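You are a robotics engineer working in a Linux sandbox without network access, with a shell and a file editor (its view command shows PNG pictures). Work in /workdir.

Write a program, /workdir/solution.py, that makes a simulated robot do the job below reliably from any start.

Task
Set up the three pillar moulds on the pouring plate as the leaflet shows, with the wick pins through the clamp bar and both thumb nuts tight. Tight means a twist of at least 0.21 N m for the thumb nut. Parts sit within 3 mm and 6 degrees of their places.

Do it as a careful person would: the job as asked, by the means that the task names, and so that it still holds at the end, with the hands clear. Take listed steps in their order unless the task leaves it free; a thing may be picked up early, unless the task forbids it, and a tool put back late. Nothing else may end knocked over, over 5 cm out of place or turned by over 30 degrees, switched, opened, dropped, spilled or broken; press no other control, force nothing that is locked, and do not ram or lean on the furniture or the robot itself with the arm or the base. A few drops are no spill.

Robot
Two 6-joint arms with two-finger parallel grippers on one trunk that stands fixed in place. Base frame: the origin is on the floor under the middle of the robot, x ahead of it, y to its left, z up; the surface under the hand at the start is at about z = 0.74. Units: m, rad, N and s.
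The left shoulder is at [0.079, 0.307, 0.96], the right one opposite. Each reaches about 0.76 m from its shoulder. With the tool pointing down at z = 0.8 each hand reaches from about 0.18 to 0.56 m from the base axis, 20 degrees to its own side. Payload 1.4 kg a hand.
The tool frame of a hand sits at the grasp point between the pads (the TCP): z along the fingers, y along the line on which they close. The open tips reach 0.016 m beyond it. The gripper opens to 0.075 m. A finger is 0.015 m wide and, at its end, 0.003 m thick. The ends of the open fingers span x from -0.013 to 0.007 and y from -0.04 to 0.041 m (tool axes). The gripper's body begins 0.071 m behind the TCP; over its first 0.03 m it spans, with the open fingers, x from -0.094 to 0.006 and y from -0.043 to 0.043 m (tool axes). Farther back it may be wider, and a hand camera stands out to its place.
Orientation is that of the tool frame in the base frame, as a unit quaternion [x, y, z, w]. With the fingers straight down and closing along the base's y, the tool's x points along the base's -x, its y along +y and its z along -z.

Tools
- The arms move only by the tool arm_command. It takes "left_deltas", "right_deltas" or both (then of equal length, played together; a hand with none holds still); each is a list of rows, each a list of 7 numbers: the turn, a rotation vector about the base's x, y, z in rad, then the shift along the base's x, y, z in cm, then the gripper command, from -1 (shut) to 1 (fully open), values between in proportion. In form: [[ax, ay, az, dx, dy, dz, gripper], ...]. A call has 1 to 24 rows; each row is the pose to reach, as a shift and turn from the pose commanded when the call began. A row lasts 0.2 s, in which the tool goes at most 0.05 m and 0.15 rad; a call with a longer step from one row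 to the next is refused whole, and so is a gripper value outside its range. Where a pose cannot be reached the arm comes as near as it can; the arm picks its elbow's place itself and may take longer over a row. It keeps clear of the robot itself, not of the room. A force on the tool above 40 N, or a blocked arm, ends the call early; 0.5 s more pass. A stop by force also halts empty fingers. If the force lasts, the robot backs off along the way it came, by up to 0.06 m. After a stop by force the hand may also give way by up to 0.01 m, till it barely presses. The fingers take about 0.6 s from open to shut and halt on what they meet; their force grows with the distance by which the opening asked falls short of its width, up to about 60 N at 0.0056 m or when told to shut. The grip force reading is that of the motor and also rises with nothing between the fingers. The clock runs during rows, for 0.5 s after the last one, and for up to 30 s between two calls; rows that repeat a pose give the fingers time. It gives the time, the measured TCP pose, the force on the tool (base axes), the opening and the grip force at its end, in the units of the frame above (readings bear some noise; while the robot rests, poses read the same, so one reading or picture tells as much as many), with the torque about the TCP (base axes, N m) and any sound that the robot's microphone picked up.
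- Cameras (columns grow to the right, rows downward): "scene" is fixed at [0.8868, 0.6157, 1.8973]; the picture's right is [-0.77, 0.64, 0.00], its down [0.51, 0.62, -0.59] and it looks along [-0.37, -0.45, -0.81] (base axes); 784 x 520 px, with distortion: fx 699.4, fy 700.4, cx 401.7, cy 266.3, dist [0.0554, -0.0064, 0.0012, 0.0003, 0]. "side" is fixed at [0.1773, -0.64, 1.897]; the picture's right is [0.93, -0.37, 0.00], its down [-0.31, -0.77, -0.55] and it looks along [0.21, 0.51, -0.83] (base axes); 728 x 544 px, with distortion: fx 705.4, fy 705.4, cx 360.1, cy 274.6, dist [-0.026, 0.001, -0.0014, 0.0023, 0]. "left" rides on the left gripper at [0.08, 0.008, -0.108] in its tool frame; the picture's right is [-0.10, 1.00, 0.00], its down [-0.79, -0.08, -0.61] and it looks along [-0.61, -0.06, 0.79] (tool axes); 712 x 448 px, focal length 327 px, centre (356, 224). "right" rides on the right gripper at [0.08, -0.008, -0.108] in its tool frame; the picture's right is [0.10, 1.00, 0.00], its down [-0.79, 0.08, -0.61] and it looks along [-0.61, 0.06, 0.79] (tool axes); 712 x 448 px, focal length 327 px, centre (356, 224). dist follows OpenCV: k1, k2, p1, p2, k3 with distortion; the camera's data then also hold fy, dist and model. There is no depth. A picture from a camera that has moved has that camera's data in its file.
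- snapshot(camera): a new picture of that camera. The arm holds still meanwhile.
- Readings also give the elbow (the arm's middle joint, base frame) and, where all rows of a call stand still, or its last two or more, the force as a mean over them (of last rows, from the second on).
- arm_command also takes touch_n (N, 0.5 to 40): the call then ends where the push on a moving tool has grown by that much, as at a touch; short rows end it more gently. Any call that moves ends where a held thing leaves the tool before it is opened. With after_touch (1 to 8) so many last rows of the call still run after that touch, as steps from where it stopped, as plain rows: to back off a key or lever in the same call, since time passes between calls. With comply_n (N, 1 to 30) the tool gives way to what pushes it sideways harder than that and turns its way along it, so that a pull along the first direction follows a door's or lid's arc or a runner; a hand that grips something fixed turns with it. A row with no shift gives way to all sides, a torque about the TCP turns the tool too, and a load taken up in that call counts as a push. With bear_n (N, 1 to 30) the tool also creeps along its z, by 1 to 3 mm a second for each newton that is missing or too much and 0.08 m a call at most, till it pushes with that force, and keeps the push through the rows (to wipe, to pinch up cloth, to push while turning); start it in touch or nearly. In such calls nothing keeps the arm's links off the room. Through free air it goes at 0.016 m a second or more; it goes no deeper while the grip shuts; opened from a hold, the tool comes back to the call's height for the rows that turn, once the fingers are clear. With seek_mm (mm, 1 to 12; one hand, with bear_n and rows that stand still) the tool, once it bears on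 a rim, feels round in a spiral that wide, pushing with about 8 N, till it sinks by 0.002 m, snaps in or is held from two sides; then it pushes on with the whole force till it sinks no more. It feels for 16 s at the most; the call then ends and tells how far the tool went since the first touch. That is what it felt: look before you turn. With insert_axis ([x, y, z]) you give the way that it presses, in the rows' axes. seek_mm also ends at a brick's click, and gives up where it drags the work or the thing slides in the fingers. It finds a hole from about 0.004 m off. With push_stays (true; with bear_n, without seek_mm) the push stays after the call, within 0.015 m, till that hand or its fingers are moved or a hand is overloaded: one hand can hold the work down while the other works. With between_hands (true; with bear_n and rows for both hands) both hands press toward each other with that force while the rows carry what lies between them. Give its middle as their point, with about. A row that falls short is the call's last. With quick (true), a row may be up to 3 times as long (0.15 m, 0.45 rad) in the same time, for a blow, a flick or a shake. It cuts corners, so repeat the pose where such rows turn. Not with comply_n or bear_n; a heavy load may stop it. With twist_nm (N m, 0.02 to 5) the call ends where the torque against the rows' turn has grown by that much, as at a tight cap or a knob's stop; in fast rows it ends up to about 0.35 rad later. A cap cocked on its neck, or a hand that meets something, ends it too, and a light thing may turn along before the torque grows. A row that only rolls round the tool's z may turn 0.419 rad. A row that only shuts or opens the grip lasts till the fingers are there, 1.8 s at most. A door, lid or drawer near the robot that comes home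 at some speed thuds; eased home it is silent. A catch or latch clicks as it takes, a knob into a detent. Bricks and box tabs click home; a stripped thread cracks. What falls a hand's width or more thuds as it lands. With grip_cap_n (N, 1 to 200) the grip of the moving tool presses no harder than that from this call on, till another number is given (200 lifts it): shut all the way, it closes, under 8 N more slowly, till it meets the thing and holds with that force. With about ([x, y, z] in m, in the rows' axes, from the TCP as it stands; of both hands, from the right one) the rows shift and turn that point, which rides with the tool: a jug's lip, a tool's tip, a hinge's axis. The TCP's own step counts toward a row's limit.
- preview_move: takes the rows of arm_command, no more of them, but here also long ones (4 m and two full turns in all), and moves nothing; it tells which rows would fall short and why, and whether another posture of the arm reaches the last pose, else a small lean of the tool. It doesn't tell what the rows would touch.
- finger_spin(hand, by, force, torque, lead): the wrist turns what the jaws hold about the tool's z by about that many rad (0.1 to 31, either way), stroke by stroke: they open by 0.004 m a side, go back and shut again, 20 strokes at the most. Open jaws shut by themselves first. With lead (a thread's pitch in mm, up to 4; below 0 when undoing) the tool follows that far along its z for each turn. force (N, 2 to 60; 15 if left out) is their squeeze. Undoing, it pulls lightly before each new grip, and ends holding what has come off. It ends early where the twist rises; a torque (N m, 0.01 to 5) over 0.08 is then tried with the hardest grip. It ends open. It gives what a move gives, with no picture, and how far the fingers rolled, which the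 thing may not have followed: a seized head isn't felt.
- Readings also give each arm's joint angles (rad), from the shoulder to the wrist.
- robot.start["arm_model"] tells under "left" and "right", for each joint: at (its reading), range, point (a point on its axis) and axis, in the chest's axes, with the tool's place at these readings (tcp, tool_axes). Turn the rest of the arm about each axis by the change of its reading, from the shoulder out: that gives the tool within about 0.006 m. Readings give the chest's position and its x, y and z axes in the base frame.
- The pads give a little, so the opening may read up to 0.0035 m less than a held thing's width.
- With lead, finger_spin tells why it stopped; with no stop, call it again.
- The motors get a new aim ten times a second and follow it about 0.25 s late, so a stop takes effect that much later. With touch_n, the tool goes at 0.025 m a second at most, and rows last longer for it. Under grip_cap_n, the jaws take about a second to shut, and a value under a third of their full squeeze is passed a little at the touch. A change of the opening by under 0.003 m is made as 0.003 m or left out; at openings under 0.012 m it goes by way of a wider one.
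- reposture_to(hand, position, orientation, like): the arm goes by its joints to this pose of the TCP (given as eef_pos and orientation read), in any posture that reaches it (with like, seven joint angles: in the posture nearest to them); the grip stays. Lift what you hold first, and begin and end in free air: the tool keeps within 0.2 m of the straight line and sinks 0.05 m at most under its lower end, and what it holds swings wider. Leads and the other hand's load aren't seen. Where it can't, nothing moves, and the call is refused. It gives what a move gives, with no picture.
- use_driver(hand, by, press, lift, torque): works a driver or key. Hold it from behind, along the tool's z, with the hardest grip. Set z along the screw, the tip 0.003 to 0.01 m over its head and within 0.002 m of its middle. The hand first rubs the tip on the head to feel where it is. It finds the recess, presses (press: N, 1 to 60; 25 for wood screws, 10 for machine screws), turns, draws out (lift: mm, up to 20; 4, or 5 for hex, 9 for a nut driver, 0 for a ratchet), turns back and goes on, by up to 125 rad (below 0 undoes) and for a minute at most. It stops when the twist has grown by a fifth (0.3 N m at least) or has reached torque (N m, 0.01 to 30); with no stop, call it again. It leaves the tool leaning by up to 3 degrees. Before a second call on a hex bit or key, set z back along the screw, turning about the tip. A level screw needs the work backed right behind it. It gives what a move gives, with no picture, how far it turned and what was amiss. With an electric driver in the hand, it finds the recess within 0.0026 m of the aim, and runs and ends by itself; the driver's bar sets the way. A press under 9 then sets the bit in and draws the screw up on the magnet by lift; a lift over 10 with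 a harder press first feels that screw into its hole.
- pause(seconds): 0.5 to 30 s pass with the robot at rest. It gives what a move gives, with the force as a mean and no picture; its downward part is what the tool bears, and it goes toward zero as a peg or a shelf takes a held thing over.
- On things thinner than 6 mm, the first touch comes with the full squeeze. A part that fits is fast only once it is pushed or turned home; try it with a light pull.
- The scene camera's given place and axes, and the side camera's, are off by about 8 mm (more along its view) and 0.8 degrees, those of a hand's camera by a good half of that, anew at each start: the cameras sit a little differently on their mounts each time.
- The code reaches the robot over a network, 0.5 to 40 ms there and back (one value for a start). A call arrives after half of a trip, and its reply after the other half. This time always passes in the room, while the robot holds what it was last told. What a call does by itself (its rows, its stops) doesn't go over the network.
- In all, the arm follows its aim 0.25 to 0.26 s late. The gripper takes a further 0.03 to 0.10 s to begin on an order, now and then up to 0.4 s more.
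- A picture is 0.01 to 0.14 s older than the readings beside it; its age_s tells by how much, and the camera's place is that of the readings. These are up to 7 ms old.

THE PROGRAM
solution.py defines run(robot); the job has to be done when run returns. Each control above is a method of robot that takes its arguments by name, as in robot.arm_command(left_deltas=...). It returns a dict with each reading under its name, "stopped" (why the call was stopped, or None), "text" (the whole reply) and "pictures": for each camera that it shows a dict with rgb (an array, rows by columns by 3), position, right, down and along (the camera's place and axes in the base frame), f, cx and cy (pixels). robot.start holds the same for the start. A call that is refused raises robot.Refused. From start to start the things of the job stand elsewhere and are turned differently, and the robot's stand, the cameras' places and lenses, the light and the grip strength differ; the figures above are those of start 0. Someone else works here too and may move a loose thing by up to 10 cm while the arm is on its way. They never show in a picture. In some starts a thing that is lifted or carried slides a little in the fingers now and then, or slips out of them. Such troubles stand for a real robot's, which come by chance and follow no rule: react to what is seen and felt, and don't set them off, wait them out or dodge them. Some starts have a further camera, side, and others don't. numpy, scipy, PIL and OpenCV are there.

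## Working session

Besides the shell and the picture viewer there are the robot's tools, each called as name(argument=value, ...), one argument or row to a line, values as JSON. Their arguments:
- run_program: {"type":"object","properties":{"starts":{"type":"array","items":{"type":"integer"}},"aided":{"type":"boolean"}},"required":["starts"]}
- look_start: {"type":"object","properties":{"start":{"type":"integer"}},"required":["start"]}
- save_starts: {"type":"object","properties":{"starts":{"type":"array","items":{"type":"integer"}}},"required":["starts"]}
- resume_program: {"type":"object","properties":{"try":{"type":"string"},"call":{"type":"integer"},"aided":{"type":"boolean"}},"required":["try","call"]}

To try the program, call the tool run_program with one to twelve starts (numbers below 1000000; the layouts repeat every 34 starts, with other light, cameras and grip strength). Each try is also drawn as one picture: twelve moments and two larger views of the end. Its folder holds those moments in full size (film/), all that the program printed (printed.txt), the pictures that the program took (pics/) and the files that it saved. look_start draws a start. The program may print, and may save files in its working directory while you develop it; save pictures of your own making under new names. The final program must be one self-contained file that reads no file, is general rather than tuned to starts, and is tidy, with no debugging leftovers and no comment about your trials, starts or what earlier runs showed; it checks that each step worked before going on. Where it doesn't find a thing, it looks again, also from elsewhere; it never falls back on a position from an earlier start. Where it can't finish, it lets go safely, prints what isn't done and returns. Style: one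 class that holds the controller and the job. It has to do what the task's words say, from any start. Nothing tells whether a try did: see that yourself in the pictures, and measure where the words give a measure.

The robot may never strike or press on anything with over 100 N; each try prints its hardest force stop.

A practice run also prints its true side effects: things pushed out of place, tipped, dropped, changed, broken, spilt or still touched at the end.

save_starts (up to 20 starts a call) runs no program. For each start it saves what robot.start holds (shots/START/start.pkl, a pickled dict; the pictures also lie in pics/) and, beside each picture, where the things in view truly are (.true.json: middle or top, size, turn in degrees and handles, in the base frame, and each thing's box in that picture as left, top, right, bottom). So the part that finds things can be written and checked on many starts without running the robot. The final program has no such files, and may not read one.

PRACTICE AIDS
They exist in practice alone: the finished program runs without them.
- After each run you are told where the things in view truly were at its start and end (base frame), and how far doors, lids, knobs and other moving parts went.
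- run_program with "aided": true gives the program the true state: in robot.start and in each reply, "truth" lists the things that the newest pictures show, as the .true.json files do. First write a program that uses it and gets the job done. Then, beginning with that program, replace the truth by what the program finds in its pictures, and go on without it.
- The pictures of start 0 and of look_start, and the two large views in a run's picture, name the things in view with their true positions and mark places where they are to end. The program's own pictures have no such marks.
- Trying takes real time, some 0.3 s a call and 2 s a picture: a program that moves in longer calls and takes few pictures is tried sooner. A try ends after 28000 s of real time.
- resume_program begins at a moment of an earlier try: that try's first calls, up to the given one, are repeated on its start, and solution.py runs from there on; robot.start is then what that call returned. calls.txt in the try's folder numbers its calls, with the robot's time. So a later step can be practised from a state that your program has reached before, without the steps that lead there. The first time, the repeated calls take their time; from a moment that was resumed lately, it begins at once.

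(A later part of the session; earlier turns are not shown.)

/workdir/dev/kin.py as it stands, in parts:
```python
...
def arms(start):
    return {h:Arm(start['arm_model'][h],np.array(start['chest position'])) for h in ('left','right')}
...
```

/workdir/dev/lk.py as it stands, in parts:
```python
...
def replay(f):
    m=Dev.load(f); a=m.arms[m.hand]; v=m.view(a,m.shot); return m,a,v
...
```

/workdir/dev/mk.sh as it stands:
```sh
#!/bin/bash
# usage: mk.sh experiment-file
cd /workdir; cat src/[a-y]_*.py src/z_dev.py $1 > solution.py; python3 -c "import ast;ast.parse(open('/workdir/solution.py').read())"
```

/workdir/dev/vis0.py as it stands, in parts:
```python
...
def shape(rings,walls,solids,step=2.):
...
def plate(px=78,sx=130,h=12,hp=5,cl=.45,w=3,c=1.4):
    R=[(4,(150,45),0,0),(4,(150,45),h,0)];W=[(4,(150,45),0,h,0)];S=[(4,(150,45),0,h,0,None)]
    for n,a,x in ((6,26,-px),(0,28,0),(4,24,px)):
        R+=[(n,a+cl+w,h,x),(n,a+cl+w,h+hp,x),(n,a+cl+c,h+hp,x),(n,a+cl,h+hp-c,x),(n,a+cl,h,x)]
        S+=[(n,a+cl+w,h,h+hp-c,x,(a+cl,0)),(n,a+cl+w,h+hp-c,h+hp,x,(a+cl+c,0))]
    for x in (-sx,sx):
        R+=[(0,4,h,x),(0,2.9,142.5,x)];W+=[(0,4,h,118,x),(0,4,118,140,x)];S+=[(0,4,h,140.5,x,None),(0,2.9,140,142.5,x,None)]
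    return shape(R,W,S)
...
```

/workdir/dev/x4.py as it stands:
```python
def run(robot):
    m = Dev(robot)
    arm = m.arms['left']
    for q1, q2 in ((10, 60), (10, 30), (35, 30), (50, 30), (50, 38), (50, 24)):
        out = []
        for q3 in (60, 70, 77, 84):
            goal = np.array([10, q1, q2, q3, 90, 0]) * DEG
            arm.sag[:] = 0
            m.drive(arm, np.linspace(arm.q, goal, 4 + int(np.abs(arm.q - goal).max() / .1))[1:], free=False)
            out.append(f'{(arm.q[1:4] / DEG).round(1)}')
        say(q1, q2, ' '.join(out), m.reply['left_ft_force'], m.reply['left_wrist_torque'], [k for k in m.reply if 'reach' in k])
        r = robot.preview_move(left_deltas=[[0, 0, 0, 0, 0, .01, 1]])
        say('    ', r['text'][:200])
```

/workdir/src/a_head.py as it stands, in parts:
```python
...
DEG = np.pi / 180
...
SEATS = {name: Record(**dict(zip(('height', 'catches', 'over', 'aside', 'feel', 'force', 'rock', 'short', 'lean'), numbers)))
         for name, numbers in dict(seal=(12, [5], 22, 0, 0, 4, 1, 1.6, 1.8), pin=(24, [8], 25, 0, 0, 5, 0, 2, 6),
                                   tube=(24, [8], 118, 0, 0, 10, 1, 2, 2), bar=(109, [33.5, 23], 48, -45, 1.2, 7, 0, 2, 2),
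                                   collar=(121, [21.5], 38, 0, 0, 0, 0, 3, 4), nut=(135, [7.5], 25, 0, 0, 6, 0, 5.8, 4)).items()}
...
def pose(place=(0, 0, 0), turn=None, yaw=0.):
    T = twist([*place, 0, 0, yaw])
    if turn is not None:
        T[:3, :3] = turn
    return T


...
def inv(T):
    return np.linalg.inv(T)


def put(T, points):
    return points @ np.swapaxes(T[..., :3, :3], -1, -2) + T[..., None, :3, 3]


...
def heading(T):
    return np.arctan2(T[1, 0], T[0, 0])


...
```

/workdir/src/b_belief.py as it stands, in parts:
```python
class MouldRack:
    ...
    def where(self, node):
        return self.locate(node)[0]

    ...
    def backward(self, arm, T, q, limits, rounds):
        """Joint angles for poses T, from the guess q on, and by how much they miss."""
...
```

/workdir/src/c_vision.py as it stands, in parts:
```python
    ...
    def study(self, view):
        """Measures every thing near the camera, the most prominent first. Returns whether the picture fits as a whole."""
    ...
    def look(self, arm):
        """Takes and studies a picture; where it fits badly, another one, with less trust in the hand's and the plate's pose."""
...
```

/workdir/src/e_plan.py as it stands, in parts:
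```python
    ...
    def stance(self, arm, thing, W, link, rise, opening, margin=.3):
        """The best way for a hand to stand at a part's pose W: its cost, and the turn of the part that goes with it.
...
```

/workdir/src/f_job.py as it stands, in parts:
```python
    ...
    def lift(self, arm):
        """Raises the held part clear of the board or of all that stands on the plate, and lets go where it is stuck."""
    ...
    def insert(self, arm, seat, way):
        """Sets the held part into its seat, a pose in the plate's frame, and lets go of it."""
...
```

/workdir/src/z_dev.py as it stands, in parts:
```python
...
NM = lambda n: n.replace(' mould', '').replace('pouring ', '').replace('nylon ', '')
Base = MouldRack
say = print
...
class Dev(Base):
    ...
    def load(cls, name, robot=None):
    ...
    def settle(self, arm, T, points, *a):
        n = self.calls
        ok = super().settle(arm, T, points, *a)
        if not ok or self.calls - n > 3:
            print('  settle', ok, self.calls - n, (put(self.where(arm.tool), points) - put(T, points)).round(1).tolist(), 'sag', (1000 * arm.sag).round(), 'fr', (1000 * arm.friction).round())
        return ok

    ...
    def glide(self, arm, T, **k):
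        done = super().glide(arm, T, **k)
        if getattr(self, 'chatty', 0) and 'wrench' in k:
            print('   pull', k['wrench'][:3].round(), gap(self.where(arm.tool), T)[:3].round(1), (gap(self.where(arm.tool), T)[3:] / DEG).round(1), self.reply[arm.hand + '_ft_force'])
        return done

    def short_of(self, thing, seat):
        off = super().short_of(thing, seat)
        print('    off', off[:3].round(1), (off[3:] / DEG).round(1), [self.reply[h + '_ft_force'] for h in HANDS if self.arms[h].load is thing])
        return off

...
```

```bash
cd /workdir; grep -n "TROUBLE\|STEP" runs/049_start66/log.txt | head -50; awk '/STEP .* square tube/{f=1} f' runs/049_start66/log.txt | cut -c1-220 | head -90
```

```text
1:STEP 0 parts found
22:STEP 1 plate within reach
40: TROUBLE 23 90.8 RuntimeError('the round tube is not where it was')
62:STEP 1 plate within reach
85:STEP 2 round seal at the round pocket
99:STEP 3 hexagon seal at the hexagon pocket
113:STEP 4 square seal at the square pocket
128:STEP 5 wick pin at the hexagon pocket
143:STEP 6 wick pin at the round pocket
157:STEP 7 wick pin at the square pocket
172:STEP 8 hexagon tube at the hexagon pocket
188:STEP 9 square tube at the square pocket
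210: TROUBLE 272 566.1 RuntimeError('the square tube does not go home')
211:STEP 9 square tube at the square pocket
226: TROUBLE 311 640.0 RuntimeError('the square tube does not go home')
227:STEP 9 square tube at the square pocket
242: TROUBLE 349 711.8 RuntimeError('the square tube does not go home')
243:STEP 9 square tube at the square pocket
258: TROUBLE 390 785.3 RuntimeError('the square tube does not go home')
259:STEP 9 square tube at the square pocket
276: TROUBLE 433 860.4 RuntimeError('the square tube does not go home')
280:STEP 9 square tube at the square pocket
292: TROUBLE 473 943.1 RuntimeError('the left arm was stopped')
STEP 9 square tube at the square pocket
 grasp square tube 1.2 left 20
  look 216 left t=471.9 [-0.5 -0.4  0.2] [0.1 0.1 0.1] ppl1.06 rse1.04 wpi1.02 sse1.01 wpi1.00 stu1.06 tnu1.03 cco1.08 tnu1.02 rtu1.05 0.3 
  look 218 left t=473.9 [-0.8 -0.6 -0.2] [0.  0.1 0.1] ppl1.06 rse1.01 wpi0.98 sse1.01 stu1.02 tnu1.00 cco1.09 tnu0.98 rtu0.98 0.3 
  jaws 41.6 34.1
  look 224 left t=485.0 [-0.4 -0.2  1.2] [ 0.   0.2 -0.2] ppl1.07 htu1.03 rse0.99 wpi0.83 sse0.96 wpi0.99 stu1.00 rtu1.07 0.4  slid [ 1.5  0.2 17.9] [-0.  -0.8  0.4]
  look 226 left t=487.5 [-0.3  1.1  0.2] [-0.1  0.   0. ] ppl1.01 htu1.02 rse1.04 sse0.99 wpi1.00 stu1.03 tnu0.98 rtu1.07 0.4  slid [-0.   0.  -0.1] [-0. -0.  0.]
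  look 228 left t=488.9 [-0.   0.8  0.5] [-0.  0. -0.] ppl1.05 htu1.01 rse1.03 wpi1.03 stu1.04 tnu0.95 rtu1.07 0.4  slid [-0.  0. -0.] [-0. -0. -0.]
  settle True 4 [[0.4, -0.6, 0.7], [0.4, -0.7, 0.7]] sag [-2. -4.  1. -2.  0.  1.] fr [2. 5. 3. 4. 3. 3.]
  look 235 left t=499.2 [ 0.4 -0.2  1. ] [-0.2 -0.2  0.1] ppl1.03 htu0.98 rse1.03 sse1.02 wpi1.03 stu1.04 tnu1.01 rtu1.05 0.4  slid [ 1.8  0.  -0.8] [-0.   1.4 -0.1]
    off [ 7.  -1.5  7.8] [-0.2 -0.2 -0.5] [[-0.3, 0.7, 12.0]]
  look 239 left t=509.4 [-0.7  0.3 -0.2] [ 0.1  0.1 -0.1] ppl1.03 htu1.02 rse1.02 wpi0.97 stu1.04 rtu1.06 0.4  slid [ 0.1  0.  -0.1] [-0.  0.  0.]
  settle True 9 [[0.6, -0.2, 0.3], [0.6, -0.3, 0.3]] sag [ 1. -6.  5.  4.  0.  2.] fr [2. 5. 3. 6. 2. 3.]
  look 251 left t=523.0 [0.6 0.1 1. ] [-0.1 -0.2  0.2] ppl1.08 htu0.99 rse1.02 sse1.00 wpi0.99 stu1.01 tnu0.98 rtu1.05 0.5  slid [ 1.1  0.1 -0.4] [-0.1  0.9 -0. ]
    off [5.6 0.  7.9] [ 0.1 -0.4 -0.6] [[-1.1, 0.4, 11.0]]
  look 255 left t=533.3 [-0.6  0.3 -0.5] [ 0.1  0.1 -0.1] ppl1.00 htu1.01 rse1.03 wpi0.95 stu1.03 tnu0.93 rtu1.06 0.4  slid [ 0.1  0.  -0.1] [-0. -0. -0.]
  look 259 left t=540.8 [0.8 0.1 1.1] [-0.2 -0.2  0.2] ppl1.06 htu1.00 rse1.02 sse1.02 wpi0.99 stu1.04 tnu1.00 rtu1.05 0.4  slid [ 1.6  0.2 -0.8] [-0.1  1.2  0. ]
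    off [ 6.1 -1.8  8.1] [ 0.  -0.3 -0.7] [[0.4, 0.8, 13.5]]
  look 263 left t=551.1 [-0.7 -0.3 -0.3] [ 0.   0.1 -0.2] ppl1.06 htu0.99 rse1.01 wpi0.97 stu1.03 rtu1.06 0.3  slid [ 0.1  0.  -0.1] [-0.   0.1  0. ]
  settle True 4 [[0.6, -0.2, -0.0], [0.6, -0.3, 0.0]] sag [ 0. -2.  1.  9.  4.  2.] fr [2. 5. 3. 6. 2. 3.]
  look 270 left t=560.9 [ 0.8 -0.2  0.9] [-0.1 -0.2  0.2] ppl1.06 htu1.01 rse1.01 sse1.00 wpi0.96 stu1.02 tnu0.98 rtu1.05 0.4  slid [ 1.4  0.1 -0.5] [-0.1  1.2 -0. ]
    off [5.9 0.1 7.9] [-0.  -0.2 -0.2] [[0.0, 0.8, 12.9]]
 TROUBLE 272 566.1 RuntimeError('the square tube does not go home')
STEP 9 square tube at the square pocket
  look 275 left t=568.8 [-0.3  0.3  0.5] [-0.   0.2  0.1] ppl1.03 htu1.04 wpi0.17 sse0.77 wpi1.00 stu0.98 rtu1.06 0.3  slid [ 0.1 -0.   0.2] [0.  0.2 0. ]
  look 277 left t=571.1 [-0.5  0.  -0.1] [0.  0.1 0. ] ppl1.07 htu1.02 rse1.02 wpi1.02 stu1.02 rtu1.05 0.3  slid [ 1.  -0.2  2.7] [ 0.1 -0.4 -0.2]
  look 279 left t=572.5 [-0.2  0.5  0.1] [-0.   0.1  0.1] ppl1.06 htu1.02 rse1.01 wpi1.04 stu1.03 rtu1.05 0.3  slid [-0.   0.   0.1] [-0. -0.  0.]
  look 283 left t=580.2 [1.  0.2 0.7] [-0.1 -0.2  0.1] ppl1.02 htu1.00 rse1.00 sse1.02 wpi0.96 stu1.02 tnu1.02 rtu1.05 0.4  slid [ 3.8 -0.  -2.1] [0.  2.9 0.1]
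    off [ 7.7 -1.4  7.6] [-0.1  0.7 -0.6] [[-0.9, 1.0, 11.1]]
  look 287 left t=590.4 [-0.8 -0.1 -0.4] [ 0.   0.1 -0. ] ppl1.07 htu1.02 rse1.05 wpi0.99 stu1.02 rtu1.07 0.4  slid [ 0. -0. -0.] [0.  0.1 0. ]
  look 291 left t=598.0 [1.2 0.1 0.8] [-0.1 -0.2  0.2] ppl0.97 htu0.96 rse1.03 sse0.91 wpi0.80 stu1.03 tnu1.00 rtu1.04 0.4  slid [ 3.7  0.1 -2.3] [-0.  3.  0.]
    off [ 8.  -1.2  7.2] [-0.   0.8 -0.3] [[0.3, 0.6, 11.0]]
  look 295 left t=608.1 [-0.9 -0.1 -0.5] [0.  0.2 0. ] ppl1.01 htu1.01 rse1.04 wpi1.00 stu1.04 tnu0.98 rtu1.06 0.4  slid [ 0.   0.  -0.1] [-0.  0. -0.]
  look 300 left t=616.4 [1.3 0.1 0.8] [-0.2 -0.2  0.1] ppl0.96 htu0.98 rse1.03 sse0.93 wpi0.89 stu1.01 tnu0.99 rtu1.07 0.4  slid [ 2.   0.1 -0.8] [-0.1  1.9 -0. ]
    off [ 6.4 -0.6  7. ] [-0.2  0.5 -0.4] [[0.0, -0.4, 11.7]]
  look 304 left t=626.6 [-0.6  0.4 -0.2] [ 0.1  0.1 -0.1] ppl1.00 htu1.04 rse1.05 wpi1.04 stu1.02 tnu1.00 rtu1.08 0.4  slid [-0.1  0.   0.1] [-0. -0.  0.]
  look 309 left t=634.9 [ 1.1 -0.3  0.6] [-0.2 -0.2  0.3] ppl0.95 htu1.01 rse1.04 wpi1.03 stu1.01 tnu1.01 rtu1.04 0.3  slid [ 2.6  0.2 -1.8] [-0.1  2.3 -0.1]
    off [ 5.6 -1.5  7.1] [-0.2  0.4 -0.8] [[-0.6, -1.0, 10.6]]
 TROUBLE 311 640.0 RuntimeError('the square tube does not go home')
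STEP 9 square tube at the square pocket
  look 314 left t=642.4 [-0.4  0.1  0.2] [-0.1  0.1 -0.1] stu1.01 rtu1.08 0.1  slid [-0.1  0.   0. ] [-0.  -0.1 -0. ]
  look 316 left t=644.8 [-0.9 -0.4 -0. ] [-0.1  0.1  0. ] ppl0.93 htu1.04 rse1.01 sse0.93 wpi1.01 stu1.05 rtu1.07 0.2  slid [ 0.  0. -0.] [0. 0. 0.]
  look 318 left t=646.0 [-0.4 -0.6  0.2] [-0.1  0.1 -0.1] ppl1.01 htu1.05 rse1.02 wpi1.05 stu1.03 tnu0.97 rtu1.06 0.3  slid [ 0.1  0.  -0.1] [-0.  0. -0.]
  look 322 left t=653.5 [1.  0.7 0.6] [-0.  -0.2  0. ] ppl0.90 htu0.93 rse1.03 wpi0.84 stu1.03 tnu0.97 rtu1.05 0.2  slid [ 2.2  0.2 -1.7] [-0.1  2.   0.1]
    off [6.  0.7 6.6] [ 0.   0.8 -0.4] [[-0.9, 0.0, 11.5]]
  look 326 left t=663.5 [-1.1 -0.3 -0.1] [ 0.   0.2 -0.1] ppl0.99 htu1.02 rse1.05 wpi0.79 stu1.04 tnu0.98 rtu1.10 0.3  slid [-0.1 -0.  -0. ] [ 0. -0. -0.]
  look 330 left t=670.9 [0.9 0.1 0.5] [-0.1 -0.2  0. ] ppl0.92 htu0.90 rse1.00 wpi0.75 stu1.07 tnu1.00 rtu1.05 0.2  slid [ 2.1  0.1 -1.9] [-0.   1.8  0. ]
    off [ 5.4 -0.8  6.6] [ 0.2  0.2 -0.4] [[0.0, 0.7, 11.5]]
  look 334 left t=681.1 [-1.3 -0.1 -0.3] [-0.   0.2 -0. ] ppl0.92 htu1.02 rse1.05 wpi0.68 stu1.10 tnu1.02 rtu1.11 0.3  slid [ 0.  -0.  -0.1] [ 0.  0. -0.]
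  look 338 left t=688.5 [ 0.6 -0.   0.2] [-0.1 -0.1 -0. ] ppl0.79 htu0.87 rse0.48 wpi0.88 stu1.08 tnu0.96 rtu0.92 0.3  slid [ 2.7  0.1 -2.4] [-0.1  2.4  0. ]
    off [ 5.3 -2.4  5.7] [ 0.2  0.8 -0.5] [[-2.2, 0.3, 11.1]]
  look 342 left t=698.5 [-1.2 -0.5  0.1] [ 0.   0.2 -0. ] ppl1.01 htu1.05 rse1.09 wpi0.87 stu1.09 tnu0.95 rtu1.12 0.3  slid [ 2.9 -0.7  3. ] [ 0.4  0.5 -0.3]
  look 347 left t=706.7 [ 0.7  0.3 -0.2] [-0.  -0.1  0. ] ppl0.85 htu0.87 rse0.47 wpi0.96 stu1.09 tnu0.92 rtu1.06 0.2  slid [ 2.4  0.1 -2.7] [-0.   2.2  0.1]
    off [5.5 0.5 5.8] [-0.3  0.6 -0.6] [[0.4, 0.2, 9.9]]
 TROUBLE 349 711.8 RuntimeError('the square tube does not go home')
STEP 9 square tube at the square pocket
  look 352 left t=714.1 [-0.7  0.4 -0.2] [ 0.1  0.2 -0.1] stu1.10 rtu1.15 0.1  slid [-0. -0.  0.] [-0.  0. -0.]
  look 354 left t=716.5 [-0.7  0.1 -0.2] [0.  0.1 0. ] ppl1.06 htu1.11 rse1.08 wpi1.10 stu1.07 tnu1.00 rtu1.12 0.2  slid [ 0.   0.  -0.1] [-0.  0. -0.]
  look 356 left t=717.7 [-0.3 -0.2  0.5] [-0.1  0.   0.1] ppl0.96 htu1.07 rse1.04 wpi1.09 stu1.08 tnu0.95 rtu1.10 0.2  slid [ 0. -0.  0.] [0. 0. 0.]
  look 361 left t=725.8 [0.6 0.1 0.2] [-0.1 -0.1 -0. ] ppl0.75 htu0.74 rse0.44 wpi0.86 stu1.09 tnu0.93 rtu1.04 0.2  slid [ 1.8 -0.  -2. ] [0.  1.8 0. ]
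    off [ 4.3 -1.5  5.9] [ 0.   0.4 -0.7] [[-0.2, -0.1, 10.5]]
  look 365 left t=735.8 [-0.8 -0.6 -0.2] [0.  0.1 0. ] ppl0.97 htu1.03 rse1.08 wpi0.97 stu1.11 tnu0.65 rtu1.11 0.2  slid [ 0.  0. -0.] [-0.  0. -0.]
  look 371 left t=744.9 [0.4 0.1 0.3] [ 0.  -0.1 -0. ] ppl0.89 htu0.80 rse0.42 wpi0.95 stu1.08 tnu0.99 rtu1.09 0.2  slid [ 1.4 -0.  -1.5] [-0.1  1.5 -0.1]
    off [ 4.5 -0.9  5.9] [-0.   0.5 -0.3] [[-0.9, -0.5, 11.5]]
  look 375 left t=754.9 [-0.7 -0.5 -0.1] [0.  0.1 0. ] ppl1.05 htu1.08 rse1.04 wpi1.06 stu1.09 tnu0.89 rtu1.11 0.2  slid [-0.  0. -0.] [-0.  0.  0.]
  look 380 left t=763.0 [0.4 0.2 0.2] [-0.1 -0.1  0. ] ppl0.86 htu0.77 rse0.41 wpi1.00 stu1.09 tnu0.89 rtu1.10 0.2  slid [ 1.8  0.6 -1.5] [-0.3  1.4  0.3]
    off [ 4.3 -0.8  5.7] [ 0.2 -0.  -0.7] [[-1.1, 0.7, 11.0]]
  look 384 left t=772.9 [-0.7 -0.2 -0.2] [0.  0.1 0. ] ppl1.02 htu1.01 rse1.08 wpi0.78 stu1.12 tnu0.47 rtu1.08 0.2  slid [ 0.   0.1 -0. ] [-0.1  0.  -0. ]
  look 388 left t=780.3 [0.6 0.1 0.1] [-0.1 -0.1 -0. ] ppl0.74 htu0.73 rse0.31 wpi1.01 stu1.10 tnu0.99 rtu1.03 0.2  slid [ 1.5  0.8 -1.6] [-0.2  1.5  0.6]
    off [ 4.5 -3.5  5.1] [ 0.2  0.2 -1. ] [[-1.4, 1.0, 9.6]]
 TROUBLE 390 785.3 RuntimeError('the square tube does not go home')
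STEP 9 square tube at the square pocket
  look 393 left t=787.7 [-0.6 -0.1 -0.2] [ 0.   0.2 -0.1] stu1.10 rtu0.84 0.1  slid [-0.1  0.   0. ] [-0. -0.  0.]
  look 395 left t=790.0 [-0.7 -0.3  0.3] [0.1 0.2 0. ] ppl1.15 htu1.09 wpi1.15 stu1.09 tnu0.96 rtu1.12 0.2  slid [-0. -0.  0.] [0. 0. 0.]
  look 397 left t=791.2 [-0.3 -1.  -0.2] [-0.   0.1 -0.1] ppl1.15 htu1.07 wpi1.13 stu1.10 tnu1.03 rtu1.12 0.2  slid [ 0.  0. -0.] [-0.  0.  0.]
  FORGET thumb nut [566. -39. 749.] 0.34597481292887466
  look 401 left t=798.6 [ 0.6  0.4 -0.5] [0. 0. 0.] ppl0.85 htu0.62 rse0.19 wpi0.91 stu1.09 tnu0.35 rtu0.58 0.2  slid [ 1.5  0.5 -1.6] [-0.1  1.6  0.3]
    off [4.  0.2 3.7] [ 0.4  0.7 -0.6] [[-0.2, 0.9, 10.3]]
  look 405 left t=808.8 [-0.6 -0.2  0.5] [0.  0.1 0.1] ppl1.14 htu1.09 wpi1.07 stu1.08 rtu1.11 0.2  slid [-0.  0.  0.] [ 0. -0.  0.]
  look 410 left t=817.1 [ 0.5 -0.1  0.5] [-0.1 -0.   0. ] ppl0.81 htu0.70 rse0.22 wpi0.78 stu1.06 rtu0.94 0.2  slid [ 1.   0.4 -1.3] [-0.1  1.1  0.3]
    off [ 3.3 -1.2  5.6] [ 0.2  0.1 -0.8] [[-0.7, -0.1, 9.9]]
  look 414 left t=827.0 [-0.8 -0.5 -0.2] [-0.   0.2  0. ] ppl1.10 htu1.10 wpi1.05 stu1.07 rtu1.09 0.2  slid [ 0.  0. -0.] [-0.  0. -0.]
  look 420 left t=835.9 [0.8 0.2 0.2] [-0.1 -0.2 -0.1] ppl0.83 htu0.78 wpi1.03 stu1.07 rtu1.09 0.2  slid [ 1.8  0.6 -1.9] [-0.3  1.8  0.4]
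    off [ 5.7 -1.6  5.3] [ 0.2  0.5 -0.9] [[-1.1, 1.2, 12.3]]
  look 424 left t=845.8 [-1.1 -0.  -0.1] [0.1 0.2 0.1] ppl1.11 htu1.13 wpi1.10 stu1.10 rtu1.10 0.2  slid [-0.  0. -0.] [-0. -0.  0.]
  settle True 4 [[0.1, 0.6, 0.3], [0.1, 0.7, 0.4]] sag [ -1.  -9.  -1. -13.   3.   2.] fr [1. 6. 3. 7. 3. 2.]
  look 431 left t=855.4 [0.8 0.  0.5] [-0.1 -0.2 -0.1] ppl0.84 htu0.76 wpi1.01 stu1.12 rtu1.09 0.2  slid [ 0.3  0.1 -0.3] [-0.   0.3  0. ]
    off [ 5.  -0.7  5.7] [-0.  -0.8 -0.6] [[-1.1, 0.5, 9.5]]
 TROUBLE 433 860.4 RuntimeError('the square tube does not go home')
  look 439 right t=875.9 [10.5  2.2 -6.3] [ 2.4  0.4 -2.2] ppl1.12 wpi0.33 tnu1.10 rtu1.11 0.7 
```

```bash
cd /workdir; cat dev/two.py dev/lk.py; ls runs/049_start66 | tr '\n' ' ' | cut -c1-1500; python3 dev/two.py runs/049_start66/lk_224.pkl runs/049_start66/lk_228.pkl runs/049_start66/lk_235.pkl
```

```text
import sys; sys.path.insert(0,'/workdir/dev')
from lk import *
out=[]
for f in sys.argv[1:]:
    m,a,v=replay(f); m.study(v); say([(t.name,round(t.score,2)) for t in m.things if t.score is not None])
    raw=np.clip(v.image,0,255).astype('uint8')[::-1,::-1]
    out.append(np.hstack([raw,draw(m,v,None,1)[::-1,::-1]]))
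cv2.imwrite('/workdir/v/m.png',np.vstack(out)[...,::-1])
import sys,glob
exec(''.join(open(f).read() for f in sorted(glob.glob('/workdir/src/[a-z]_*.py'))))
def draw(m,view,things=None,scale=2):
    im=cv2.resize(np.clip(view.image,0,255).astype('uint8'),None,fx=scale,fy=scale,interpolation=cv2.INTER_CUBIC)
    for t in things or m.things:
        T=m.expect(view,t)[0]; e=m.outline(view,t.shape,m.blockers(view,t),T)
        for u,v in m.pixels(view,put(T,e.points)): cv2.circle(im,(int((u+.5)*scale),int((v+.5)*scale)),1,(255,0,0) if t.score is None or t.score<GOOD else (0,255,0),-1)
    return im
def replay(f):
    m=Dev.load(f); a=m.arms[m.hand]; v=m.view(a,m.shot); return m,a,v
if __name__=='__main__':
    out=[]
    for f in sys.argv[1:]:
        m,a,v=replay(f); m.study(v); print([(t.name,round(t.score,2)) for t in m.things if t.score is not None])
        out.append(draw(m,v)[::-1,::-1])
    cv2.imwrite('/workdir/v/m.png',np.vstack(out)[...,::-1])
calls.txt ck_118.pkl ck_142.pkl ck_166.pkl ck_190.pkl ck_21.pkl ck_214.pkl ck_50.pkl ck_72.pkl ck_93.pkl film film.png lk_104.pkl lk_106.pkl lk_11.pkl lk_114.pkl lk_118.pkl lk_120.pkl lk_122.pkl lk_128.pkl lk_13.pkl lk_130.pkl lk_138.pkl lk_142.pkl lk_145.pkl lk_147.pkl lk_15.pkl lk_155.pkl lk_157.pkl lk_162.pkl lk_166.pkl lk_168.pkl lk_17.pkl lk_170.pkl lk_179.pkl lk_181.pkl lk_186.pkl lk_19.pkl lk_190.pkl lk_192.pkl lk_194.pkl lk_202.pkl lk_204.pkl lk_206.pkl lk_21.pkl lk_210.pkl lk_214.pkl lk_216.pkl lk_218.pkl lk_224.pkl lk_226.pkl lk_228.pkl lk_23.pkl lk_235.pkl lk_239.pkl lk_25.pkl lk_251.pkl lk_255.pkl lk_259.pkl lk_263.pkl lk_27.pkl lk_270.pkl lk_275.pkl lk_277.pkl lk_279.pkl lk_283.pkl lk_287.pkl lk_29.pkl lk_291.pkl lk_295.pkl lk_3.pkl lk_300.pkl lk_304.pkl lk_309.pkl lk_31.pkl lk_314.pkl lk_316.pkl lk_318.pkl lk_322.pkl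 lk_326.pkl lk_33.pkl lk_330.pkl lk_334.pkl lk_338.pkl lk_342.pkl lk_347.pkl lk_35.pkl lk_352.pkl lk_354.pkl lk_356.pkl lk_361.pkl lk_365.pkl lk_37.pkl lk_371.pkl lk_375.pkl lk_380.pkl lk_384.pkl lk_388.pkl lk_39.pkl lk_393.pkl lk_395.pkl lk_397.pkl lk_401.pkl lk_405.pkl lk_41.pkl lk_410.pkl lk_414.pkl lk_420.pkl lk_424.pkl lk_431.pkl lk_439.pkl lk_444.pkl lk_446.pkl lk_448.pkl lk_452.pkl lk_456.pkl lk_460.pkl lk_464.pkl lk_479.pkl lk_5.pkl lk_50.pkl lk_52.pkl lk_54.pkl lk_59.pkl lk_61.pkl lk_68.pkl lk_7.pkl lk_72.pkl lk_74.pkl lk_76.pkl lk_83.pkl lk_85.pkl lk_89.pkl lk_9.pkl lk_93.pkl lk_95.pkl lk_97.pkl log.txt pics printed.txt solution.py tr_23.pk
  look 224 left t=485.0 [-0.4 -0.2  1.2] [ 0.   0.2 -0.2] ppl1.07 htu1.03 rse0.99 wpi0.83 sse0.96 wpi0.99 stu1.00 rtu1.07 0.6  slid [ 1.5  0.2 17.9] [-0.  -0.8  0.4]
[('plate', np.float64(1.07)), ('hexagon tube', np.float64(1.03)), ('round seal', np.float64(0.99)), ('wick pin', np.float64(0.83)), ('square seal', np.float64(0.96)), ('wick pin', np.float64(0.99)), ('square tube', np.float64(1.0)), ('round tube', np.float64(1.07))]
  look 228 left t=488.9 [-0.   0.8  0.5] [-0.  0. -0.] ppl1.05 htu1.01 rse1.03 wpi1.03 stu1.04 tnu0.95 rtu1.07 0.5  slid [-0.  0. -0.] [-0. -0. -0.]
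[('plate', np.float64(1.05)), ('hexagon tube', np.float64(1.01)), ('round seal', np.float64(1.03)), ('wick pin', np.float64(1.03)), ('square tube', np.float64(1.04)), ('thumb nut', np.float64(0.95)), ('round tube', np.float64(1.07))]
  look 235 left t=499.2 [ 0.4 -0.2  1. ] [-0.2 -0.2  0.1] ppl1.03 htu0.98 rse1.03 sse1.02 wpi1.03 stu1.04 tnu1.01 rtu1.05 0.4  slid [ 1.8  0.  -0.8] [-0.   1.4 -0.1]
[('plate', np.float64(1.03)), ('hexagon tube', np.float64(0.98)), ('round seal', np.float64(1.03)), ('square seal', np.float64(1.02)), ('wick pin', np.float64(1.03)), ('square tube', np.float64(1.04)), ('thumb nut', np.float64(1.01)), ('round tube', np.float64(1.05))]
```

View /workdir/v/m.png

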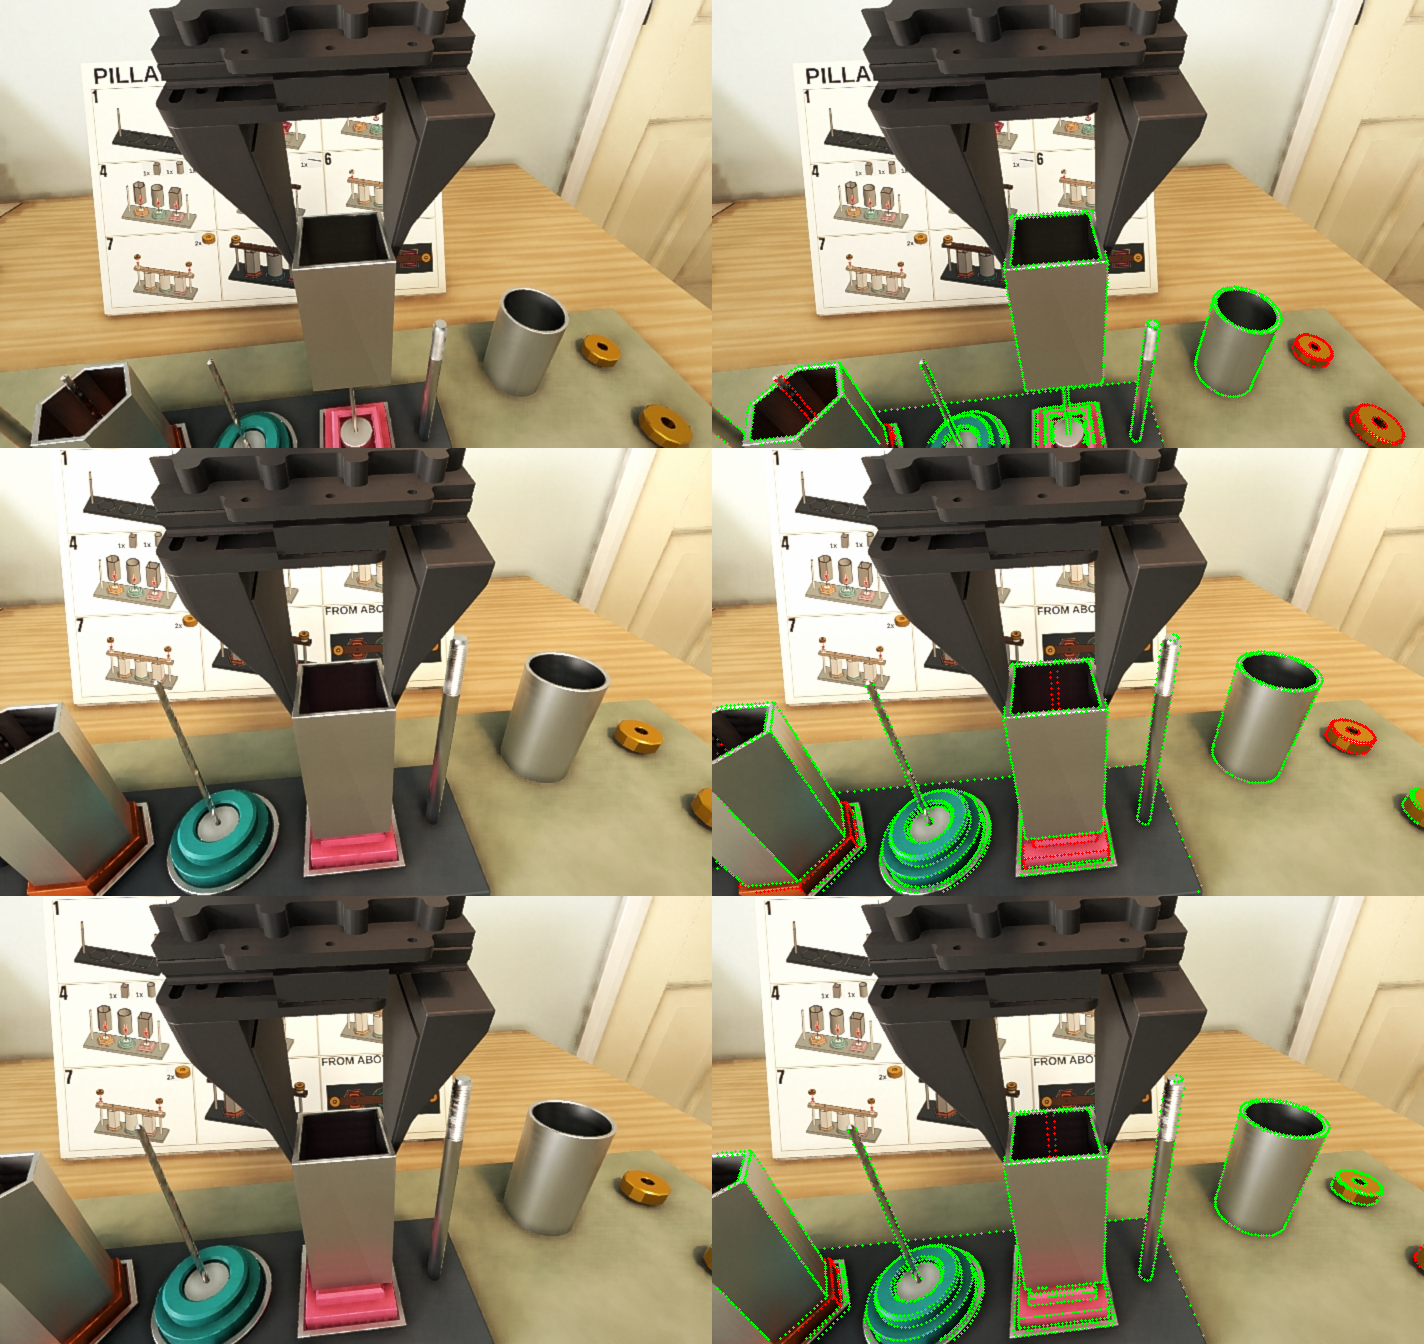

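```bash
cd /workdir; cat > dev/g1.py <<'E'
import sys; sys.path.insert(0,'/workdir/dev')
from lk import *
run=sys.argv[1]; name=sys.argv[2]
for n in sys.argv[3:]:
    m,a,v=replay(f'{run}/lk_{n}.pkl'); Base.study(m,v)
    tr={NM(x['name']):x for x in m.truth}
    t=[t for t in m.things if t.name==name][0]
    pl=tr['plate']
    W=m.where(t); c=put(W,t.shape.middle)[0]; P=m.where(m.plate); pc=put(P,m.plate.shape.middle)[0]
    x=tr.get(name)
    say(n,'belief-plate',(c-pc).round(1),'true',x and (1000*(np.array(x['centre'])-pl['centre'])).round(1),'lean',(W[:3,2]/DEG).round(1)[:2],x and {k:x[k] for k in x if k in('tilt','yaw','up','axis')},'yaw',round(heading(W)/DEG,1),'plate yaw',round(heading(P)/DEG,1),pl.get('yaw'),'plate tilt',(P[:3,2]/DEG).round(1)[:2], 'pl',pl['centre'], pc.round(1), 'q',a.q.round(2))
say(x)
E
python3 dev/g1.py runs/049_start66 "square tube" 218 224 226 228 235 239 251 255 259 263 270; sed -n 220,240p runs/049_start66/calls.txt | cut -c1-250
```

```text
218 belief-plate [ -44.9 -230.9  -29. ] true [ -48. -230.  -29.] lean [-0. -0.] {'yaw': -90.0, 'tilt': 0} yaw -89.3 plate yaw -89.1 -90.0 plate tilt [-0.  0.] pl [0.496, 0.28, 0.822] [503.  282.8 822.4] q [0.59 0.7  1.44 0.74 1.75 0.52]
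224 belief-plate [  2.9 -77.2  93.5] true [  2. -77.  93.] lean [ 0.  -0.2] {'yaw': -91.0, 'tilt': 0} yaw -0.0 plate yaw -89.1 -90.0 plate tilt [-0.  0.] pl [0.496, 0.28, 0.822] [503.  282.8 822.4] q [0.22 0.58 1.15 1.12 1.63 0.17]
226 belief-plate [ -0.1 -77.4  16.5] true [ -1. -77.  16.] lean [-0.1  0. ] {'yaw': -90.0, 'tilt': 0} yaw 0.6 plate yaw -89.1 -90.0 plate tilt [-0.  0.] pl [0.496, 0.28, 0.822] [503.  282.7 822.4] q [0.23 0.59 1.44 0.82 1.64 0.18]
228 belief-plate [  1.1 -77.8   9.1] true [  0. -78.   9.] lean [-0.1  0. ] {'yaw': -90.0, 'tilt': 0} yaw 0.6 plate yaw -89.1 -90.0 plate tilt [-0.  0.] pl [0.496, 0.28, 0.822] [502.9 282.7 822.4] q [0.23 0.6  1.45 0.79 1.64 0.18]
235 belief-plate [  8.3 -79.5   3.1] true [  7. -80.   3.] lean [-0.1  0.3] {'yaw': -90.0, 'tilt': 0} yaw 0.2 plate yaw -88.9 -90.0 plate tilt [ 0.1 -0. ] pl [0.496, 0.28, 0.822] [502.2 282.8 822.3] q [0.23 0.62 1.47 0.74 1.63 0.17]
239 belief-plate [ -0.9 -77.4   7.2] true [ -1. -77.   7.] lean [0.4 0.1] {'yaw': -90.0, 'tilt': 1} yaw 0.6 plate yaw -89.2 -90.0 plate tilt [0.  0.1] pl [0.496, 0.28, 0.822] [503.6 282.6 822.2] q [0.22 0.59 1.49 0.76 1.63 0.18]
251 belief-plate [  6.7 -78.2   3.4] true [  6. -78.   3.] lean [-0.3  0.1] {'yaw': -90.0, 'tilt': 0} yaw 0.1 plate yaw -89.0 -90.0 plate tilt [0.2 0.1] pl [0.496, 0.28, 0.822] [502.1 282.4 821.8] q [0.23 0.59 1.51 0.71 1.64 0.17]
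255 belief-plate [ -2.8 -78.9   8.1] true [ -3. -79.   7.] lean [0.6 0.1] {'yaw': -90.0, 'tilt': 1} yaw 0.4 plate yaw -89.3 -90.0 plate tilt [-0.  0.] pl [0.496, 0.28, 0.822] [503.3 282.2 821.9] q [0.23 0.57 1.51 0.73 1.63 0.18]
259 belief-plate [  7.3 -79.9   3.4] true [  6. -80.   3.] lean [-0.2  0. ] {'yaw': -91.0, 'tilt': 0} yaw -0.0 plate yaw -89.0 -90.0 plate tilt [0.1 0. ] pl [0.496, 0.28, 0.822] [502.3 281.9 821.6] q [0.23 0.58 1.53 0.67 1.64 0.17]
263 belief-plate [ -0.4 -80.    7.4] true [ -1. -80.   7.] lean [0.5 0.1] {'yaw': -90.0, 'tilt': 1} yaw 0.2 plate yaw -89.1 -90.0 plate tilt [0.  0.1] pl [0.496, 0.28, 0.822] [503.1 282.6 821.7] q [0.23 0.56 1.54 0.69 1.64 0.18]
270 belief-plate [  7.1 -78.    3.4] true [  6. -78.   3.] lean [-0.1  0.2] {'yaw': -90.0, 'tilt': 0} yaw 0.4 plate yaw -89.0 -90.0 plate tilt [0.2 0.1] pl [0.496, 0.28, 0.822] [502.3 282.4 821.4] q [0.23 0.56 1.57 0.64 1.64 0.17]
{'name': 'square mould tube', 'centre': [0.502, 0.202, 0.825], 'size': [0.042, 0.042, 0.085], 'yaw': -90.0, 'tilt': 0, 'foot_top_z': [0.782, 0.867]}
220 476.0 s arm_command
221 478.1 s arm_command
222 479.4 s arm_command
223 485.0 s arm_command
224 485.0 s snapshot
225 487.5 s arm_command
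226 487.5 s snapshot
227 488.9 s arm_command
228 489.0 s snapshot
229 490.2 s arm_command
230 490.9 s arm_command
231 491.7 s arm_command
232 492.6 s arm_command
233 494.4 s arm_command
234 499.2 s arm_command
235 499.2 s snapshot
236 501.3 s arm_command
237 504.4 s arm_command
238 509.4 s arm_command
239 509.5 s snapshot
240 510.6 s arm_command
```

```bash
cd /workdir; cat > dev/x17.py <<'E'


def run(robot):
    m = Dev.load('/workdir/runs/049_start66/lk_228.pkl', robot)
    arm = m.arms['left']; thing = arm.load
    m.look(arm)
    under = [t for t in m.things if t.placed and t.shape.soft and abs(t.T[0, 3] - 78) < 5]
    seat = under[0].T @ pose([0, 0, 12]); way = SEATS['tube']
    seat = seat @ m.stance(arm, thing, m.where(m.plate) @ seat, inv(thing.T), way.over, thing.shape.width + 6)[1]
    target = lambda h: m.where(m.plate) @ seat @ pose([0, 0, h]) @ inv(thing.T)
    def rep(tag):
        off = Base.short_of(m, thing, seat)
        say(tag, off[:3].round(1), (off[3:] / DEG).round(1), m.reply['left_ft_force'], 'lag', (1000 * (m.backward(arm, arm.aim, arm.q, arm.limits, 4)[0] - arm.q)).round(), 'sag', (1000 * arm.sag).round(), (1000 * arm.friction).round())
    rep('start')
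    m.settle(arm, target(10.5), put(thing.T, thing.shape.feet), .6); rep('settled')
    m.glide(arm, target(-1), pace=3, free=False); rep('glided')
    m.look(arm); rep('looked')
    m.lift(arm); rep('lifted')
    m.glide(arm, target(13), pace=5); m.look(arm); rep('above')
    m.settle(arm, target(10.5), put(thing.T, thing.shape.feet), .6); rep('settled')
    for h in (9, 7.5, 6, 4.5, 3, 1.5, 0, -1):
        m.glide(arm, target(h), pace=3, free=False); rep(f'step {h}')
    m.look(arm); rep('looked')
E
dev/mk.sh dev/x17.py
```

```text
(no output)
```

resume_program(
  try="049_start66",
  call=228,
  aided=true,
)

```text
start 66: the program ran to its end; ended at 511 s after 17 calls; force stops 0; side effects: mr tube square is still touched; picture: runs/050_start66/film.png
truly, at the start (base frame, m): pouring plate middle [0.508, 0.28, 0.822], turned -90.0 degrees; hexagon seal middle [0.448, 0.51, 0.761], turned -90.0 degrees; wick pin middle [0.548, 0.6, 0.805], turned -90.0 degrees; hexagon mould tube middle [0.348, 0.05, 0.793], turned -90.0 degrees; round seal middle [0.348, 0.51, 0.761], turned -90.0 degrees; wick pin middle [0.448, 0.6, 0.805], turned -90.0 degrees; round mould tube middle [0.548, 0.05, 0.793], turned -90.0 degrees; square seal middle [0.548, 0.51, 0.761], turned -90.0 degrees; wick pin middle [0.348, 0.6, 0.805], turned -90.0 degrees; square mould tube middle [0.448, 0.05, 0.793], turned -90.0 degrees; clamp bar middle [0.358, 0.28, 0.757], turned -90.0 degrees; nylon collar middle [0.348, -0.04, 0.755], turned -90.0 degrees; nylon collar middle [0.413, -0.04, 0.755], turned -90.0 degrees; thumb nut middle [0.483, -0.04, 0.758], turned -90.0 degrees; thumb nut middle [0.553, -0.04, 0.758], turned -90.0 degrees; pillar mould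 work board middle [0.448, 0.28, 0.745], turned -90.0 degrees
truly, at the end (base frame, m): pouring plate middle [0.496, 0.28, 0.822], turned -90.0 degrees; hexagon seal middle [0.495, 0.359, 0.773], turned -150.0 degrees; wick pin middle [0.556, 0.204, 0.77], turned -72.0 degrees; hexagon mould tube middle [0.496, 0.359, 0.817], turned -90.0 degrees; round seal middle [0.496, 0.281, 0.773], turned -66.0 degrees; wick pin middle [0.496, 0.281, 0.829], turned -132.0 degrees; round mould tube middle [0.548, 0.05, 0.793], turned -90.0 degrees; square seal middle [0.496, 0.202, 0.773], turned -90.0 degrees; wick pin middle [0.496, 0.359, 0.829], turned 178.0 degrees; square mould tube middle [0.502, 0.201, 0.826], turned -90.0 degrees; clamp bar middle [0.358, 0.28, 0.757], turned -90.0 degrees; nylon collar middle [0.348, -0.04, 0.755], turned -90.0 degrees; nylon collar middle [0.413, -0.04, 0.755], turned -90.0 degrees; thumb nut middle [0.483, -0.04, 0.758], turned -90.0 degrees; thumb nut middle [0.553, -0.04, 0.758], turned -90.0 degrees; pillar mould work board middle [0.448, 0.28, 0.745], turned -90.0 degrees
start [-0.1  0.4 13.7] [ 0. -0. -0.] [-0.2, 0.8, 0.2] lag [-2.  5. -3. -7. -2.  4.] sag [-1. -1. -4. -2. -2.  0.] [2. 6. 2. 4. 4. 3.]
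settled [ 0.6 -0.1 10.6] [-0.1 -0.2  0. ] [0.5, -0.4, 0.1] lag [-1.  6. -5. -2. -1.  3.] sag [-1. -1. -5. -1. -1.  0.] [2. 6. 2. 4. 4. 3.]
glided [ 5.3 -1.1  8.2] [-0.2 -1.   0. ] [0.0, -0.3, 5.6] lag [ -1.  16.  14. -15.  -1.   0.] sag [-1. -1. -5. -1. -1.  0.] [2. 6. 2. 4. 4. 3.]
looked [ 5.5 -1.5  8.7] [-0.2 -1.   0.1] [0.0, -0.3, 5.6] lag [ -1.  16.  14. -15.  -1.   0.] sag [-1. -1. -5. -1. -1.  0.] [2. 6. 2. 4. 4. 3.]
lifted [  5.   -0.9 115.4] [-0.2 -0.6  0.1] [-0.4, 0.1, -1.5] lag [ 1. -3. -2. -2.  1.  2.] sag [-1. -1. -5. -1. -1.  0.] [2. 6. 2. 4. 4. 3.]
above [ 0.3 -0.1 10.9] [ 0.   0.2 -0.1] [-0.1, 0.1, -0.2] lag [-1. -1.  1. -5. -0.  0.] sag [-1. -3. -4. -1. -1.  0.] [2. 5. 2. 4. 4. 3.]
settled [ 0.3 -0.1 10.9] [ 0.   0.2 -0.1] [-0.1, 0.1, -0.2] lag [-1. -1.  1. -5. -0.  0.] sag [-1. -3. -4. -1. -1.  0.] [2. 5. 2. 4. 4. 3.]
step 9 [ 1.7  0.1 10.2] [-0.  -0.1  0.1] [2.6, 0.0, -1.0] lag [  0. -12.  10. -11.   3.   2.] sag [-1. -3. -4. -1. -1.  0.] [2. 5. 2. 4. 4. 3.]
step 7.5 [ 3.4 -0.2  9.5] [-0.2 -0.4  0.1] [0.1, 0.1, 0.0] lag [  1. -10.   8.  -5.   0.  -0.] sag [-1. -3. -4. -1. -1.  0.] [2. 5. 2. 4. 4. 3.]
step 6 [ 4.4 -1.4  9.1] [-0.  -0.8 -0.1] [0.8, 0.2, 0.6] lag [-1. -1.  7. -1. -4.  0.] sag [-1. -3. -4. -1. -1.  0.] [2. 5. 2. 4. 4. 3.]
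step 4.5 [ 5.2 -0.2  8.9] [-0.3 -0.8  0.2] [2.0, -1.4, 0.3] lag [ 0.  5. 11. -5. -3. -1.] sag [-1. -3. -4. -1. -1.  0.] [2. 5. 2. 4. 4. 3.]
step 3 [ 5.5 -1.7  8.1] [-0.3 -1.1 -0. ] [1.0, -0.4, 3.1] lag [ 0. 10.  4.  3. -1. -0.] sag [-1. -3. -4. -1. -1.  0.] [2. 5. 2. 4. 4. 3.]
step 1.5 [ 5.3 -0.8  8.1] [-0.3 -1.   0.1] [-1.4, 0.6, 1.7] lag [ 0. 11.  9.  2. -0. -0.] sag [-1. -3. -4. -1. -1.  0.] [2. 5. 2. 4. 4. 3.]
step 0 [ 5.6 -0.8  8. ] [-0.3 -1.   0.1] [0.8, -0.7, 4.5] lag [  1.  11.  14. -11.  -0.  -0.] sag [-1. -3. -4. -1. -1.  0.] [2. 5. 2. 4. 4. 3.]
step -1 [ 6.1 -0.6  7.8] [-0.3 -1.1  0.1] [-0.2, 0.8, 2.8] lag [  1.  13.  14. -11.  -0.   0.] sag [-1. -3. -4. -1. -1.  0.] [2. 5. 2. 4. 4. 3.]
looked [ 6.1 -1.4  8.6] [-0.2 -1.1 -0. ] [-0.2, 0.8, 2.8] lag [  1.  13.  14. -11.  -0.   0.] sag [-1. -3. -4. -1. -1.  0.] [2. 5. 2. 4. 4. 3.]
```

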